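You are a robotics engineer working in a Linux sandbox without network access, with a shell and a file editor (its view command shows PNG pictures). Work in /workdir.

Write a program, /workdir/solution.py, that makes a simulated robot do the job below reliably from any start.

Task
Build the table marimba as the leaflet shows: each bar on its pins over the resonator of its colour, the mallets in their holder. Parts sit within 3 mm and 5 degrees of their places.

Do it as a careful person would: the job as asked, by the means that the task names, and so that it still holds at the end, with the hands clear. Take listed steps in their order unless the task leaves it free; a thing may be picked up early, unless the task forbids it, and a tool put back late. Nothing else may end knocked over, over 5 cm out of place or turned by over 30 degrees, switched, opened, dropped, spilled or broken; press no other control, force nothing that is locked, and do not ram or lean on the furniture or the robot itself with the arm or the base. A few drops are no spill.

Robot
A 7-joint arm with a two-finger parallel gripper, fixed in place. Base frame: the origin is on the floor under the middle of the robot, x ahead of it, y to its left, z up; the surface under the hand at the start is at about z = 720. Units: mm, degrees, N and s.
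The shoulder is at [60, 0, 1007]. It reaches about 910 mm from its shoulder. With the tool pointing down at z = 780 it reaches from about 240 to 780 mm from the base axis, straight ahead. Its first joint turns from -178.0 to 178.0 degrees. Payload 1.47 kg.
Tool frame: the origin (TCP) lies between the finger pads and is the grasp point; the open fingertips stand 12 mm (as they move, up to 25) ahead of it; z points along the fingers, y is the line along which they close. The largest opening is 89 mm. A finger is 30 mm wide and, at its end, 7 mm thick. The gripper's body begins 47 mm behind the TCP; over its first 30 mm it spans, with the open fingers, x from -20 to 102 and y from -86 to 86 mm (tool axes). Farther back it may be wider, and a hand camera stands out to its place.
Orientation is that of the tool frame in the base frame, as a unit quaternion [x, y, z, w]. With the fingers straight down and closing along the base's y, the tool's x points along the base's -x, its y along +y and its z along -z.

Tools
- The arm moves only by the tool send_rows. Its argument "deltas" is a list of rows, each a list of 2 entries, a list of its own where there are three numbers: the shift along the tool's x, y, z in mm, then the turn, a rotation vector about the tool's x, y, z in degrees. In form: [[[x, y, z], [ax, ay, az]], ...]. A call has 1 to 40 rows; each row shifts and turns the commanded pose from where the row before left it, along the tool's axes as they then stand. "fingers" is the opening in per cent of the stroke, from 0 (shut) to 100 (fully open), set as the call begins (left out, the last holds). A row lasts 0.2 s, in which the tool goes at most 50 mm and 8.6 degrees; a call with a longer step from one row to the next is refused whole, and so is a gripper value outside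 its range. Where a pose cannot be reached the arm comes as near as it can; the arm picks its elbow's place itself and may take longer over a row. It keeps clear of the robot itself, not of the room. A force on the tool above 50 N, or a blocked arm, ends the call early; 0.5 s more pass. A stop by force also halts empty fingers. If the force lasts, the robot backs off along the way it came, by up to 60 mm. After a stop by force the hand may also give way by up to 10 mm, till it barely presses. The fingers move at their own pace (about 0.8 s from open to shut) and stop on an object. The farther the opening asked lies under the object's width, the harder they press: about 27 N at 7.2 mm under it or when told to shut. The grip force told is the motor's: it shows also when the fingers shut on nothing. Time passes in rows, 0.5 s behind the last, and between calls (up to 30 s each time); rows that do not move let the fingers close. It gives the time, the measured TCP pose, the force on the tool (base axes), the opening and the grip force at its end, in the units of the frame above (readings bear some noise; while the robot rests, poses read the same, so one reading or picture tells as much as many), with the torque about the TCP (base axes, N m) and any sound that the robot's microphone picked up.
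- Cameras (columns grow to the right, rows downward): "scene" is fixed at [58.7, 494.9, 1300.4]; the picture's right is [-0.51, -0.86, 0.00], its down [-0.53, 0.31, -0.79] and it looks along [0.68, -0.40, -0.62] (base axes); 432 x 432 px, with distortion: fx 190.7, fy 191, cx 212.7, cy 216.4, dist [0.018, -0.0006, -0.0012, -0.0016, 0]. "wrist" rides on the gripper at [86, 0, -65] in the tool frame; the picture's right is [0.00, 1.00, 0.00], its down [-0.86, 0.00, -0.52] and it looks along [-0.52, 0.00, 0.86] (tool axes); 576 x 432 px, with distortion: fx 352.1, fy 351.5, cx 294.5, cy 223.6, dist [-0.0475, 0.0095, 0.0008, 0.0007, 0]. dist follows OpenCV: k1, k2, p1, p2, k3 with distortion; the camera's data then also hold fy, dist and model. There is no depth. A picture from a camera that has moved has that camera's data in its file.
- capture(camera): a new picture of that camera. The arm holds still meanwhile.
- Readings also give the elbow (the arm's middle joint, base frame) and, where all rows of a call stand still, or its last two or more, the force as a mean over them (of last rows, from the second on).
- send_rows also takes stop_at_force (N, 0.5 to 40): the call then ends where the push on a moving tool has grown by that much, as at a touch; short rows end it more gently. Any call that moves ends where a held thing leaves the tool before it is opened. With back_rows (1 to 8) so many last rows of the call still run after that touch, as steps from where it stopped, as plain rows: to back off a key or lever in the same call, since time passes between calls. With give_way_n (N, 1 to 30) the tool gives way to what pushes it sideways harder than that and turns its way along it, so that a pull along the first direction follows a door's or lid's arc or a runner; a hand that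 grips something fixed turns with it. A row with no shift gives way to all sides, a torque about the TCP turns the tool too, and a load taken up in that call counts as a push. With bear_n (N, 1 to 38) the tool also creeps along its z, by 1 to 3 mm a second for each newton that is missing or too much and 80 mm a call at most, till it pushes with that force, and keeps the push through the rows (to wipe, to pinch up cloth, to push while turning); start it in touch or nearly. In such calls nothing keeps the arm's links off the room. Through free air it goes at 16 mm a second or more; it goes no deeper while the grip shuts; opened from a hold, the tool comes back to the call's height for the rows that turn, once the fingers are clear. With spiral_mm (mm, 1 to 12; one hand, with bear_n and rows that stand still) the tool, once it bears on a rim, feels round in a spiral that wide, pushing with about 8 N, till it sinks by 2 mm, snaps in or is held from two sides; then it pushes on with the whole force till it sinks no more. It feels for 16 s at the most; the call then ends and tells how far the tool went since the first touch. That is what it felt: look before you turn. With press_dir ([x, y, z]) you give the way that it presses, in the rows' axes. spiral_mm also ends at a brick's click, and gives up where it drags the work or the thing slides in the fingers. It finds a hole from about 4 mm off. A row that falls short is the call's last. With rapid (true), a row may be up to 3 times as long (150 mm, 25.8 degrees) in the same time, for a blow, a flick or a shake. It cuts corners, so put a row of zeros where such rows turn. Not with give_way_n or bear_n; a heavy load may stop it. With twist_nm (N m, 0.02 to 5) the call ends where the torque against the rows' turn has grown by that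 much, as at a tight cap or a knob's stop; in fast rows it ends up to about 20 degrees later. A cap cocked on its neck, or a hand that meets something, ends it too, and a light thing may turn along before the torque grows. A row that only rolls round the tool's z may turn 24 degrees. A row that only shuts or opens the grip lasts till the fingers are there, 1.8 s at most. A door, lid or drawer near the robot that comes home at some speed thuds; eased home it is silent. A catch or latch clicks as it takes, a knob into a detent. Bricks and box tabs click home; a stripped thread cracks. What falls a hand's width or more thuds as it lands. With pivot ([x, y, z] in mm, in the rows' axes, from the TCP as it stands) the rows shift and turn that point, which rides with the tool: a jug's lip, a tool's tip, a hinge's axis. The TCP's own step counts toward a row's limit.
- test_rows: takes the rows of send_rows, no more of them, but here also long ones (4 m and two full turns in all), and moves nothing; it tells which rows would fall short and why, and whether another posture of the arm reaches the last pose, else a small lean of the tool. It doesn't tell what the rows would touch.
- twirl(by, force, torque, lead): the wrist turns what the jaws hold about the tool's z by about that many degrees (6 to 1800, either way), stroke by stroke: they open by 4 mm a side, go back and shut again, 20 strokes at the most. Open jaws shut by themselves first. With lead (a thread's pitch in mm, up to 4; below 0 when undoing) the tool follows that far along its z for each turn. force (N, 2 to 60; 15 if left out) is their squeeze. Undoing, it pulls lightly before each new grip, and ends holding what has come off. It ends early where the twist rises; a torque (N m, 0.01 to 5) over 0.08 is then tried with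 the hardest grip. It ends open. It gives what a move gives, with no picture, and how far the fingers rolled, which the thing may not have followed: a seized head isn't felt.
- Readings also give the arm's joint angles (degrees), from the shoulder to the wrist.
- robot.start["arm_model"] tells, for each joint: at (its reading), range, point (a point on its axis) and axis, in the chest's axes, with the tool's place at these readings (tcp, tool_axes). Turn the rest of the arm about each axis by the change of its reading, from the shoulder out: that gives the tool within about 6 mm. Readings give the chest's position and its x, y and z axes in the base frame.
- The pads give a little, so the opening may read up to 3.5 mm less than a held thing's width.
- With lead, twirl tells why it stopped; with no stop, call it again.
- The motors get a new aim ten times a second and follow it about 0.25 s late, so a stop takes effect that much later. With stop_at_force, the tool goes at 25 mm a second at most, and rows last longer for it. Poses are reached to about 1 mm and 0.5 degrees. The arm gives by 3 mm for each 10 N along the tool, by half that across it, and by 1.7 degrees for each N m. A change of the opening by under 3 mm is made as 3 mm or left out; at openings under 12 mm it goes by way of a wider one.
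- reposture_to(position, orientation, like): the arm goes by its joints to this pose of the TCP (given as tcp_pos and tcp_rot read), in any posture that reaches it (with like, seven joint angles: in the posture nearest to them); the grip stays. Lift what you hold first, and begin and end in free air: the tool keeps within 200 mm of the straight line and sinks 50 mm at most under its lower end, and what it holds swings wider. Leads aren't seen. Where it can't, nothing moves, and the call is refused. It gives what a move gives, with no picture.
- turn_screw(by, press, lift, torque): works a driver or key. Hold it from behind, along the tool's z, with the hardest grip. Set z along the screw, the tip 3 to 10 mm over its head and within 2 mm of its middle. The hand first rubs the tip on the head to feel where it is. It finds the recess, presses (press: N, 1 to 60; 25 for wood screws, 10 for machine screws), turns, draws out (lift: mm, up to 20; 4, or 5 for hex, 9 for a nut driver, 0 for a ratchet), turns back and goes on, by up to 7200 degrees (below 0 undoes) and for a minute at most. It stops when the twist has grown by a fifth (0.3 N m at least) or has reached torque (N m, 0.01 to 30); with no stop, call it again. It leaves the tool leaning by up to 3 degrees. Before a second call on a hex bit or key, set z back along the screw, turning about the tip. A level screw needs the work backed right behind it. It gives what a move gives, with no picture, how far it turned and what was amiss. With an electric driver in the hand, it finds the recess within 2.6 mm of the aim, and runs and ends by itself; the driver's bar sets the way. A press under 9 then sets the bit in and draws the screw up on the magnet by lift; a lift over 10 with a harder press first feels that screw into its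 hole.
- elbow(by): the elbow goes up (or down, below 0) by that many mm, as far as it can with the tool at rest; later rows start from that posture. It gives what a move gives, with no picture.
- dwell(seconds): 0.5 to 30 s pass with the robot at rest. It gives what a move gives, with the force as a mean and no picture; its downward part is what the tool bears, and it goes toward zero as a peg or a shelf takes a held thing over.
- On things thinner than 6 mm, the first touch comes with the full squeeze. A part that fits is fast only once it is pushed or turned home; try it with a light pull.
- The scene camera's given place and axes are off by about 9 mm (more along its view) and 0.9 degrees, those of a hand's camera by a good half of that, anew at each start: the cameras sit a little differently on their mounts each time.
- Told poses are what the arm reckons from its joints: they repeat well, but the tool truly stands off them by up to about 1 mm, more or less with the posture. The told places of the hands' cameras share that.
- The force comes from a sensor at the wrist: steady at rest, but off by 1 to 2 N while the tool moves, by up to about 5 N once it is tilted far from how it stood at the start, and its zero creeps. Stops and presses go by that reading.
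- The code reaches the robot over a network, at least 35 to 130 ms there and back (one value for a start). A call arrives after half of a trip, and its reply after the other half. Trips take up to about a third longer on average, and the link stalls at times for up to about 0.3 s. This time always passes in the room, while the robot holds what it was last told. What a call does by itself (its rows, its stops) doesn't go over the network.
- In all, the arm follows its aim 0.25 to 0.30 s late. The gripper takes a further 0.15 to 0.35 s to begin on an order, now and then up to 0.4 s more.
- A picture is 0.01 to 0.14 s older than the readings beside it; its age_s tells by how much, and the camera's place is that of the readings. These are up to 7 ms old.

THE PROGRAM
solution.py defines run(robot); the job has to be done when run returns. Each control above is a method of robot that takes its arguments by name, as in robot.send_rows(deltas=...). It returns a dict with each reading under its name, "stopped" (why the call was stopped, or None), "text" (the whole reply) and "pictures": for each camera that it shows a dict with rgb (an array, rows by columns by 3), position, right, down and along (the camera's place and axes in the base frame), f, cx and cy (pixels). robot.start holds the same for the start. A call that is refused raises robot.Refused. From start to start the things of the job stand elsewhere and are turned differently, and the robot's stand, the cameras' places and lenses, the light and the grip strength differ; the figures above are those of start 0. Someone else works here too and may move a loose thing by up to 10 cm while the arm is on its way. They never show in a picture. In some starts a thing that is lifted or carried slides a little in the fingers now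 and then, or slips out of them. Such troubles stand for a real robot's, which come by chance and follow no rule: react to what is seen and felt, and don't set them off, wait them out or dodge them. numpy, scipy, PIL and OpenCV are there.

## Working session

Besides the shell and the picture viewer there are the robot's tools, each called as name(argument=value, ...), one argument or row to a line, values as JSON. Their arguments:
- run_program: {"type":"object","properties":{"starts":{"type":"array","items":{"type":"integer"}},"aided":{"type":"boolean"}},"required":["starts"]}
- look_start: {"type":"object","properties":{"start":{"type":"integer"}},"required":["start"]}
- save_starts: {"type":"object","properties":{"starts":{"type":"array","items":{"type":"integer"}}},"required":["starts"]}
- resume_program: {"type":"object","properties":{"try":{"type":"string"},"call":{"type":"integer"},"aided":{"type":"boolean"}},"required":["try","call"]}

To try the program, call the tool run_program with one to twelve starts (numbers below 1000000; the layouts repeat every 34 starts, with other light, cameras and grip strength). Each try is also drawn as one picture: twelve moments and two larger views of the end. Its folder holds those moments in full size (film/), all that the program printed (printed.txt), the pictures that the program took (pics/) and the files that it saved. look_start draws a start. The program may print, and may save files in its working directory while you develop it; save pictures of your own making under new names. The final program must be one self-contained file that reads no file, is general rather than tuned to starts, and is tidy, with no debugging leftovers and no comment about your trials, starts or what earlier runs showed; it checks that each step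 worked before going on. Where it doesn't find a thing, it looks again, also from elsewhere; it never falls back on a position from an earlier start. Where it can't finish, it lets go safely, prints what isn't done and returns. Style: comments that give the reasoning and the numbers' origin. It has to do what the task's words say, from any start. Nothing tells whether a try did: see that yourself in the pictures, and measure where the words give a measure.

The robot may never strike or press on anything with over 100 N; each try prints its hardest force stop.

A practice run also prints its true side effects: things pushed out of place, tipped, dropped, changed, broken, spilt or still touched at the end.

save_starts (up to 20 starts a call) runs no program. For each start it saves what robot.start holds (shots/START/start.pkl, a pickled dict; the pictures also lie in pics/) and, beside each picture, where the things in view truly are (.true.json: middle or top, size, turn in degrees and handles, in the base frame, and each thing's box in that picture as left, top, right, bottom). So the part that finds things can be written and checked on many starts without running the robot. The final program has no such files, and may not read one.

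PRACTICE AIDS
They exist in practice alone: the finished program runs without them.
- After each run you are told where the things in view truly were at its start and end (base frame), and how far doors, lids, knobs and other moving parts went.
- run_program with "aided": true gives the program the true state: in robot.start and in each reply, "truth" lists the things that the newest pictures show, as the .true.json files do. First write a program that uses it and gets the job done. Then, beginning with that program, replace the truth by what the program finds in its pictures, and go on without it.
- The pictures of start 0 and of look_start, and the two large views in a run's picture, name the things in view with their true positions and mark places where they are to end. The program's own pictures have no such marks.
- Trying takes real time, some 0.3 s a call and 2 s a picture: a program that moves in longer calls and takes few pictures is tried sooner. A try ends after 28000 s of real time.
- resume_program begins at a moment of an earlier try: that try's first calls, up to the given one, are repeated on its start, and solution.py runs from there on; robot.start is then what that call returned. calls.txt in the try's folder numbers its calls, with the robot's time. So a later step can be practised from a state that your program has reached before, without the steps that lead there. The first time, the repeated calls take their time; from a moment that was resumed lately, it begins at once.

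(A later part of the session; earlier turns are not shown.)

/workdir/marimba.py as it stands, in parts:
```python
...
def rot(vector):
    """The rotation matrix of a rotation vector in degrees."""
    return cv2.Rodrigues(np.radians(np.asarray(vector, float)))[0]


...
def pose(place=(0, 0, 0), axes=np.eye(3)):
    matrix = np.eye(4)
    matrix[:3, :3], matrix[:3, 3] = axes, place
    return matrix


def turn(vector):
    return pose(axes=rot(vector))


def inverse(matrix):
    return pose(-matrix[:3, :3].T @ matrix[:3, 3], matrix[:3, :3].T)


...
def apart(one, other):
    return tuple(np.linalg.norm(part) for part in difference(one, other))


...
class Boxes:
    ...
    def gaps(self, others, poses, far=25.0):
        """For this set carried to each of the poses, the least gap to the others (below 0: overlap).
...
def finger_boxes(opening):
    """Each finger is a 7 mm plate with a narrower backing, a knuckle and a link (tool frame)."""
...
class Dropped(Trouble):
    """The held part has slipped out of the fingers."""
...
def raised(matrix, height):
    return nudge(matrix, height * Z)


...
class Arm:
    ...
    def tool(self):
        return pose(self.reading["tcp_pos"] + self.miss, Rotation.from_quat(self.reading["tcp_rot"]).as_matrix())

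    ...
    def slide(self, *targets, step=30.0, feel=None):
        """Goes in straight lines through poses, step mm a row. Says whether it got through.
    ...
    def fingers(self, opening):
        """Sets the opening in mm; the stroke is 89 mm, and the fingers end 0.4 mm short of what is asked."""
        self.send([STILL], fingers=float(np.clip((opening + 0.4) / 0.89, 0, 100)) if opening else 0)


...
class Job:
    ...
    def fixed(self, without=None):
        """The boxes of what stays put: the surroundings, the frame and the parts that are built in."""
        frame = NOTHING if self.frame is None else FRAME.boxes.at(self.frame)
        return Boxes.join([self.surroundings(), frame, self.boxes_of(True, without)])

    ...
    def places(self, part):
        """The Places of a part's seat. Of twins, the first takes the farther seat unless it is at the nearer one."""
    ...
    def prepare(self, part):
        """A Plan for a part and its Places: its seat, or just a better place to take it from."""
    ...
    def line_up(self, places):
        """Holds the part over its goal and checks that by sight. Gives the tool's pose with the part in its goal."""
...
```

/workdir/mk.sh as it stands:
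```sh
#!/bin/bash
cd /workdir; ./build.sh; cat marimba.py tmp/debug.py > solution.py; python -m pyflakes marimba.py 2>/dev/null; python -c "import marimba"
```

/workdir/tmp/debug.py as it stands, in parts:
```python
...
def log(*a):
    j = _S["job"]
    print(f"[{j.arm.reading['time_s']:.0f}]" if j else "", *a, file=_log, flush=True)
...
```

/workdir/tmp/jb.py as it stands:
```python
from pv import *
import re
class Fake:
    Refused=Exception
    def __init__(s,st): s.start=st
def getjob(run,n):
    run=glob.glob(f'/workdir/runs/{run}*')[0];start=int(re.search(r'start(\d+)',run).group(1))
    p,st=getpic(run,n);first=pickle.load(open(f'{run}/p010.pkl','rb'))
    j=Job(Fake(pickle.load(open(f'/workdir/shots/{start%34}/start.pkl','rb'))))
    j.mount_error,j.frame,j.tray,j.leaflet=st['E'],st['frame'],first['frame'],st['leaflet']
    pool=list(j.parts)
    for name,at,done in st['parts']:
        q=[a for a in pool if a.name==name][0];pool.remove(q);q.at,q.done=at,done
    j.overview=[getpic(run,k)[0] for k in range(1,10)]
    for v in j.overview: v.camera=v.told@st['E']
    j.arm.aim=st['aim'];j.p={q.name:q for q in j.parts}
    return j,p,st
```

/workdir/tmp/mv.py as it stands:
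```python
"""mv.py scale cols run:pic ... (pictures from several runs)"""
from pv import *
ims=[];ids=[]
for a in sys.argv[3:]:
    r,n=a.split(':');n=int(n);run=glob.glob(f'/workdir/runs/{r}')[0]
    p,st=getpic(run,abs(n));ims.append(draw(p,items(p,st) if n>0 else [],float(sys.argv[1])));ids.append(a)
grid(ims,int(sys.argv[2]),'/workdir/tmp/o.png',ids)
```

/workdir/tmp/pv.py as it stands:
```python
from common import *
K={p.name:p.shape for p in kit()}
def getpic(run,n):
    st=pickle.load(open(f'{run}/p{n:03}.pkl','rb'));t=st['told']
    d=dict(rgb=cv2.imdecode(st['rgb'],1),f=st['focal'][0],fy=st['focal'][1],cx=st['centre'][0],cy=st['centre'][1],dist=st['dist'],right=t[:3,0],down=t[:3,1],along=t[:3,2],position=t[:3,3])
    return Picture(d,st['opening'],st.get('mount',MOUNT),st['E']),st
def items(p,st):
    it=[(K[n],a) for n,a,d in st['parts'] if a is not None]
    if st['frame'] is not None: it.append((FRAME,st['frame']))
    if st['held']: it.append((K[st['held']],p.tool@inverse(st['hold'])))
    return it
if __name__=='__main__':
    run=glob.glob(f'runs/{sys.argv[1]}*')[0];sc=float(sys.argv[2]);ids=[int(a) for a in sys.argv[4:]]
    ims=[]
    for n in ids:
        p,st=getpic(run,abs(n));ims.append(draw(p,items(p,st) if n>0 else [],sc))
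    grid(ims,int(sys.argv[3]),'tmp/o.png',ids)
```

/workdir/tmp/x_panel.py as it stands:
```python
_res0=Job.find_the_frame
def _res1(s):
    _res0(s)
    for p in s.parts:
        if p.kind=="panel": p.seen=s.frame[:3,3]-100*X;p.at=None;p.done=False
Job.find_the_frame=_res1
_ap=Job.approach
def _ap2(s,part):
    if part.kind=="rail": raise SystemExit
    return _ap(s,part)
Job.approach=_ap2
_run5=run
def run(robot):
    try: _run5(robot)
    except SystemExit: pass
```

resume_program(
  try="038_start115",
  call=200,
)

```text
start 115: the program ran to its end; ended at 429 s after 35 calls; force stops 0; side effects: none; picture: runs/039_start115/film.png
truly, at the start (base frame, mm): red resonator middle [673.0, 253.0, 742.0], turned 117.0 degrees; red marimba bar middle [443.0, -350.0, 742.0], turned -90.0 degrees; orange resonator middle [656.0, -400.0, 777.0], turned -70.0 degrees; orange marimba bar middle [443.0, 205.0, 742.0], turned -90.0 degrees; yellow resonator middle [590.0, 370.0, 773.0], turned -90.0 degrees; yellow marimba bar middle [443.0, 315.0, 742.0], turned -90.0 degrees; green resonator middle [500.0, -400.0, 769.0], turned -83.0 degrees; green marimba bar middle [443.0, -295.0, 742.0], turned -90.0 degrees; teal resonator middle [654.0, 193.0, 765.0], turned -67.0 degrees; teal marimba bar middle [460.0, 418.0, 737.0], turned -144.0 degrees; blue resonator middle [590.0, -350.0, 761.0], turned -90.0 degrees; blue marimba bar middle [355.0, -407.0, 736.0], turned -99.0 degrees; purple resonator middle [643.0, 371.0, 757.0], turned -112.0 degrees; purple marimba bar middle [443.0, 260.0, 742.0], turned -90.0 degrees; inlaid front panel middle [451.0, -40.0, 753.0], turned -90.0 degrees; pin rail middle [407.0, -40.0, 745.0], turned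 -90.0 degrees
truly, at the end (base frame, mm): red resonator middle [576.0, 100.0, 805.0], turned 0.0 degrees; red marimba bar middle [443.0, -350.0, 742.0], turned -90.0 degrees; orange resonator middle [575.0, 55.0, 809.0], turned 0.0 degrees; orange marimba bar middle [443.0, 205.0, 742.0], turned -90.0 degrees; yellow resonator middle [575.0, 10.0, 813.0], turned 0.0 degrees; yellow marimba bar middle [443.0, 315.0, 742.0], turned -90.0 degrees; green resonator middle [575.0, -35.0, 817.0], turned 90.0 degrees; green marimba bar middle [443.0, -295.0, 742.0], turned -90.0 degrees; teal resonator middle [576.0, -80.0, 821.0], turned 180.0 degrees; teal marimba bar middle [460.0, 418.0, 737.0], turned -144.0 degrees; blue resonator middle [576.0, -125.0, 825.0], turned -180.0 degrees; blue marimba bar middle [355.0, -407.0, 736.0], turned -99.0 degrees; purple resonator middle [575.0, -170.0, 829.0], turned 90.0 degrees; purple marimba bar middle [443.0, 260.0, 742.0], turned -90.0 degrees; inlaid front panel middle [510.0, -35.0, 820.0], turned -90.0 degrees; pin rail middle [407.0, -40.0, 745.0], turned -90.0 degrees
```

```bash
cd /workdir; sed 's/  */ /g' runs/039_start115/log.txt | grep -v " pic " | cut -c1-150 | head -30; export OMP_NUM_THREADS=1 OPENBLAS_NUM_THREADS=1; python tmp/res.py 038_start115 156 tmp/x_panel.py
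```

```text
[376] located; missing []
[376] PANEL [466. -44. 759.] cost 5.4 w6/41S tilt 1/0 drop 0 final True hold [-0. 0. 33.03]
[387] approach: moved [ 0.45 0.04 0.17 -0.02 0.37 -0.02]
[394] closed gently 6.5 [456.85 -43.68 792.5 ] F [-11.0, 0.5, 3.0]
[397] drew up 30 6.1 [454.05 -43.08 824.2 ] F [0.0, 0.0, -0.4]
[398] took: width 6.1 27.4 F [0.1, -0.2, -0.7]
[403] held: change [ 0. 0.07 -0.75 0.01 0. -0.08] edges 0.85 paint 1.00 n 22
[405] start_in 4 0 [0. 0. 0. 0. 0. 0.] W [ 0. 0. -0.6 0.01 -0.01 0. ]
[407] start_in 10 0 [0. 0. 0. 0. 0. 0.] W [ 0.1 0. -0.4 -0.01 0.01 0. ]
[411] lowered [ 0.28 -0.7 -2.08 -0. -0.17 -0.09] F [-2.0, 0.2, 4.0] T [-0.03, 0.06, -0.07]
[411] held: change [ 0. 0.03 -0.47 0. 0. 0.02] edges 0.85 paint 1.00 n 22
[416] sits panel 1 edges 0.94 n 64 [ 0.16 -0.01 -0. -0. 0. -0.04]
[428] sits panel 3 edges 0.98 n 198 [ 0.33 -0.05 -0.05 -0. -0.04 0.02]
038_start115 call 442
```

```bash
cd /workdir && export OMP_NUM_THREADS=1 OPENBLAS_NUM_THREADS=1 && cat > tmp/x_drop.py <<'E'
_DR=dict(left=7,rng=np.random.default_rng(SEED))
_put7=Job.put
def _put8(s,places):
    part=s.held
    if places.final and part.kind=="panel" and _DR["left"]:
        _DR["left"]-=1;r=_DR["rng"]
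        s.line_up(places)
        x=r.uniform(-135,-90);z=r.uniform(70,200)
        at=s.tray@pose((x,r.uniform(-8,3),z),rot(r.uniform(-3,3,3))@rot(90*Z))
        at=min((at,at@turn(180*Z),at@turn(180*X),at@turn(180*Y)),key=lambda a:apart(a@s.plan.hold,s.arm.aim)[1])
        if z<175: at[0,3]=min(at[0,3],s.tray[0,3]-105)
        s.arm.slide(raised(s.arm.aim,15));mid=at@s.plan.hold;mid[2,3]=s.arm.aim[2,3]
        s.arm.slide(mid,at@s.plan.hold,step=20)
        s.arm.fingers(30);s.held=None;part.seen=s.arm.tool[:3,3];part.moves=0;part.failed=[];s.plan=None
        s.arm.slide(raised(s.arm.aim,60))
        log("TEST DROP",round(x),round(z));raise Dropped("test")
    _put7(s,places)
Job.put=_put8
_inst5=Job.install
Job.install=lambda s,p,*a:_inst5(s,p,4)
E
cat tmp/x_panel.py <(sed 's/SEED/1/' tmp/x_drop.py) > tmp/x_.py; python tmp/res.py 038_start115 46 tmp/x_.py
```

```text
038_start115 call 200
```

resume_program(
  try="038_start115",
  call=200,
)

```text
start 115: the program ran to its end; ended at 639 s after 139 calls; force stops 0; side effects: none; picture: runs/040_start115/film.png
truly, at the start (base frame, mm): red resonator middle [673.0, 253.0, 742.0], turned 117.0 degrees; red marimba bar middle [443.0, -350.0, 742.0], turned -90.0 degrees; orange resonator middle [656.0, -400.0, 777.0], turned -70.0 degrees; orange marimba bar middle [443.0, 205.0, 742.0], turned -90.0 degrees; yellow resonator middle [590.0, 370.0, 773.0], turned -90.0 degrees; yellow marimba bar middle [443.0, 315.0, 742.0], turned -90.0 degrees; green resonator middle [500.0, -400.0, 769.0], turned -83.0 degrees; green marimba bar middle [443.0, -295.0, 742.0], turned -90.0 degrees; teal resonator middle [654.0, 193.0, 765.0], turned -67.0 degrees; teal marimba bar middle [460.0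, 418.0, 737.0], turned -144.0 degrees; blue resonator middle [590.0, -350.0, 761.0], turned -90.0 degrees; blue marimba bar middle [355.0, -407.0, 736.0], turned -99.0 degrees; purple resonator middle [643.0, 371.0, 757.0], turned -112.0 degrees; purple marimba bar middle [443.0, 260.0, 742.0], turned -90.0 degrees; inlaid front panel middle [451.0, -40.0, 753.0], turned -90.0 degrees; pin rail middle [407.0, -40.0, 745.0], turned -90.0 degrees
truly, at the end (base frame, mm): red resonator middle [576.0, 100.0, 805.0], turned 0.0 degrees; red marimba bar middle [443.0, -350.0, 742.0], turned -90.0 degrees; orange resonator middle [575.0, 55.0, 809.0], turned 0.0 degrees; orange marimba bar middle [443.0, 205.0, 742.0], turned -90.0 degrees; yellow resonator middle [575.0, 10.0, 813.0], turned 0.0 degrees; yellow marimba bar middle [443.0, 315.0, 742.0], turned -90.0 degrees; green resonator middle [575.0, -35.0, 817.0], turned 90.0 degrees; green marimba bar middle [443.0, -295.0, 742.0], turned -90.0 degrees; teal resonator middle [576.0, -80.0, 821.0], turned 180.0 degrees; teal marimba bar middle [460.0, 418.0, 737.0], turned -144.0 degrees; blue resonator middle [576.0, -125.0, 825.0], turned -180.0 degrees; blue marimba bar middle [355.0, -407.0, 736.0], turned -99.0 degrees; purple resonator middle [576.0, -170.0, 829.0], turned 90.0 degrees; purple marimba bar middle [443.0, 260.0, 742.0], turned -90.0 degrees; inlaid front panel middle [485.0, -41.0, 755.0], turned -92.0 degrees; pin rail middle [407.0, -40.0, 745.0], turned -90.0 degrees
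panel: test
panel: the fingers met something on their way to the panel
panel: the fingers met something on their way to the panel
panel: the fingers met something on their way to the panel
panel: the fingers met something on their way to the panel
panel: the fingers met something on their way to the panel
panel: the fingers met something on their way to the panel
Stopped: a step of the leaflet could not be finished
Not done: panel, rail, rail, red bar, orange bar, yellow bar, green bar, teal bar, blue bar, purple bar, mallet, mallet
```

```bash
cd /workdir && sed 's/  */ /g' runs/040_start115/log.txt | grep -v " pic \|missing \[\]\|approach: mo\|! travel\|! line_up\|start_in" | cut -c1-115 | head -80
```

```text
[377] PANEL [466. -43. 759.] cost 5.4 w6/41S tilt 1/0 drop 0 final True hold [-0. 0. 33.03]
[395] closed gently 6.5 [456.41 -43.99 792.1 ] F [-9.6, -0.7, 2.0]
[397] drew up 30 6.1 [455.11 -44.39 823.7 ] F [0.1, -0.2, -0.6]
[399] took: width 6.1 27.1 F [0.0, -0.1, -0.9]
[403] held: change [ 0. 0.13 -1.37 0.02 0. -0.07] edges 0.85 paint 1.00 n 22
[409] TEST DROP -112 194
[420] PANEL [484. -40. 756.] cost 6.7 w6/34S tilt 5/0 drop 0 final True hold [ 0. -0. 33.03]
[436] ! take the fingers met something on their way to the panel
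[458] PANEL [484. -40. 756.] cost 6.7 w6/34S tilt 5/0 drop 0 final True hold [-0. 0. 33.03]
[472] ! take the fingers met something on their way to the panel
[496] PANEL [484. -40. 756.] cost 7.4 w6/34S tilt 5/0 drop 0 final True hold [ 45. 0. -33.03]
[509] ! take the fingers met something on their way to the panel
[533] PANEL [484. -40. 756.] cost 7.4 w6/34S tilt 5/0 drop 0 final True hold [-45. -0. 33.03]
[549] ! take the fingers met something on their way to the panel
[571] PANEL [484. -40. 756.] cost 8.2 w6/34S tilt 17/20 drop 0 final True hold [-18.34 -0. 35.96]
[587] ! take the fingers met something on their way to the panel
[610] PANEL [484. -40. 756.] cost 8.3 w6/34S tilt 17/20 drop 0 final True hold [25.66 0. 35.96]
[624] ! take the fingers met something on their way to the panel
[639] cpu 46 pictures 47
```

```bash
cd /workdir; export OMP_NUM_THREADS=1 OPENBLAS_NUM_THREADS=1; sed 's/  */ /g' runs/040_start115/log.txt | sed -n '/TEST DROP/,$p' | cut -c1-130 | head -12; sed -n '/^42[0-9]\| 4[23][0-9]\.[0-9] s/p' runs/040_start115/calls.txt | head -20; python tmp/mv.py 1.3 2 040_start115:8 040_start115:9; cd tmp; cat > t61.py <<'E'
from jb import *
j,p,st=getjob('040_start115',10)
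part=j.p['panel'];print((inverse(j.tray)@part.at).round(2))
pl,places=j.prepare(part);print(pl.cost,pl.opening,(inverse(j.tray)@pl.path[0]).round(2),pl.slant[0])
for o in (pl.slant[0],pl.opening):print(finger_boxes(o).gaps(part.shape.boxes.at(part.at),pl.path),finger_boxes(o).gaps(j.fixed(),pl.path))
E
python t61.py
```

```text
[409] TEST DROP -112 194
[412] pic 6 lag [-0.57 -0.09 0.08 -0.06 0.07 0.2 ] q [ 15. -23. -1. 137. -12. 40. -42.]
[415] pic 7 lag [ 0.02 -0.4 0.09 -0.19 -0.07 -0.02] q [ -19. -13. -2. 125. 26. 69. -168.]
[420] pic 8 lag [-0.15 -0.5 -0.04 -0.21 0.03 0.03] q [-29. -14. -1. 124. 19. 48. 23.]
[420] located; missing []
[420] PANEL [484. -40. 756.] cost 6.7 w6/34S tilt 5/0 drop 0 final True hold [ 0. -0. 33.03]
[431] pic 9 lag [ 0.06 -0.37 -0.22 0.2 0.13 -0.12] q [ -6. -1. 2. 140. -4. 37. -88.]
[431] approach: moved [ 2.44 -0.06 -0.24 0.03 1.28 -0.09]
[436] ! take the fingers met something on their way to the panel
[439] pic 10 lag [-0.12 0.06 -0.15 0.02 -0.08 0.07] q [ 14. -23. -0. 137. -12. 40. -42.]
[442] pic 11 lag [ 0.09 -1.09 -0.5 0.01 -0.07 -0.21] q [ -18. -13. -3. 125. 26. 69. -168.]
[447] pic 12 lag [ 0.31 -0.35 -0.18 0.05 0.04 -0.12] q [-32. -14. 2. 124. 20. 48. 23.]
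228 420.0 s reposture_to
229 420.0 s capture
230 426.1 s send_rows
231 429.2 s reposture_to
232 430.8 s send_rows
233 430.9 s capture
234 432.3 s send_rows
235 434.1 s send_rows
236 435.5 s send_rows
237 437.2 s send_rows
238 438.9 s reposture_to
239 439.0 s captureTraceback (most recent call last):
  File "/workdir/tmp/t61.py", line 3, in <module>
    part=j.p['panel'];print((inverse(j.tray)@part.at).round(2))
                             ~~~~~~~~~~~~~~~^~~~~~~~
ValueError: matmul: Input operand 1 does not have enough dimensions (has 0, gufunc core with signature (n?,k),(k,m?)->(n?,m?) requires 1)
```

View /workdir/tmp/o.png

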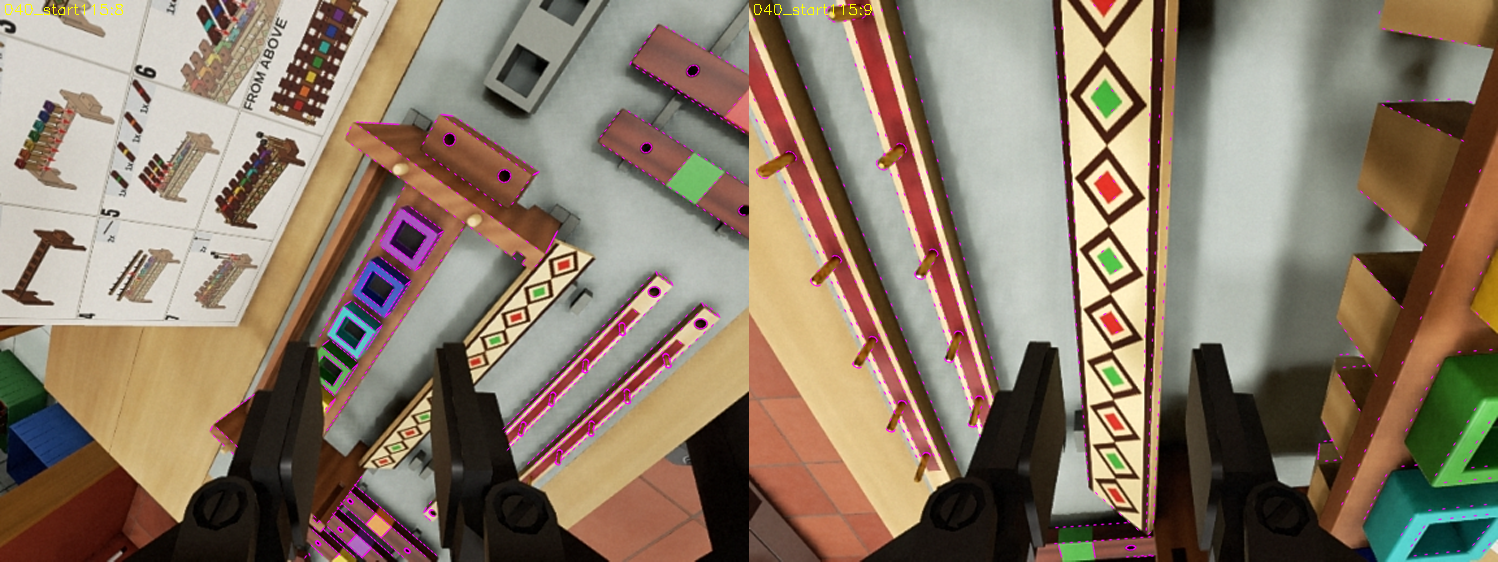

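```bash
cd /workdir; ls; wc -l src/*.py; cat tmp/t61.py; cat tmp/x_drop.py; cat tmp/x_panel.py
```

```text
build.sh
marimba.py
mk.sh
pics
runs
shots
solution.py
src
start0
tmp
   158 src/a_geometry.py
   262 src/b_shapes.py
   334 src/c_seeing.py
   253 src/d_finding.py
   205 src/e_arm.py
   249 src/f_grips.py
   703 src/g_job.py
  2164 total
from jb import *
j,p,st=getjob('040_start115',10)
part=j.p['panel'];print((inverse(j.tray)@part.at).round(2))
pl,places=j.prepare(part);print(pl.cost,pl.opening,(inverse(j.tray)@pl.path[0]).round(2),pl.slant[0])
for o in (pl.slant[0],pl.opening):print(finger_boxes(o).gaps(part.shape.boxes.at(part.at),pl.path),finger_boxes(o).gaps(j.fixed(),pl.path))
_DR=dict(left=7,rng=np.random.default_rng(SEED))
_put7=Job.put
def _put8(s,places):
    part=s.held
    if places.final and part.kind=="panel" and _DR["left"]:
        _DR["left"]-=1;r=_DR["rng"]
        s.line_up(places)
        x=r.uniform(-135,-90);z=r.uniform(70,200)
        at=s.tray@pose((x,r.uniform(-8,3),z),rot(r.uniform(-3,3,3))@rot(90*Z))
        at=min((at,at@turn(180*Z),at@turn(180*X),at@turn(180*Y)),key=lambda a:apart(a@s.plan.hold,s.arm.aim)[1])
        if z<175: at[0,3]=min(at[0,3],s.tray[0,3]-105)
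        s.arm.slide(raised(s.arm.aim,15));mid=at@s.plan.hold;mid[2,3]=s.arm.aim[2,3]
        s.arm.slide(mid,at@s.plan.hold,step=20)
        s.arm.fingers(30);s.held=None;part.seen=s.arm.tool[:3,3];part.moves=0;part.failed=[];s.plan=None
        s.arm.slide(raised(s.arm.aim,60))
        log("TEST DROP",round(x),round(z));raise Dropped("test")
    _put7(s,places)
Job.put=_put8
_inst5=Job.install
Job.install=lambda s,p,*a:_inst5(s,p,4)
_res0=Job.find_the_frame
def _res1(s):
    _res0(s)
    for p in s.parts:
        if p.kind=="panel": p.seen=s.frame[:3,3]-100*X;p.at=None;p.done=False
Job.find_the_frame=_res1
_ap=Job.approach
def _ap2(s,part):
    if part.kind=="rail": raise SystemExit
    return _ap(s,part)
Job.approach=_ap2
_run5=run
def run(robot):
    try: _run5(robot)
    except SystemExit: pass
```

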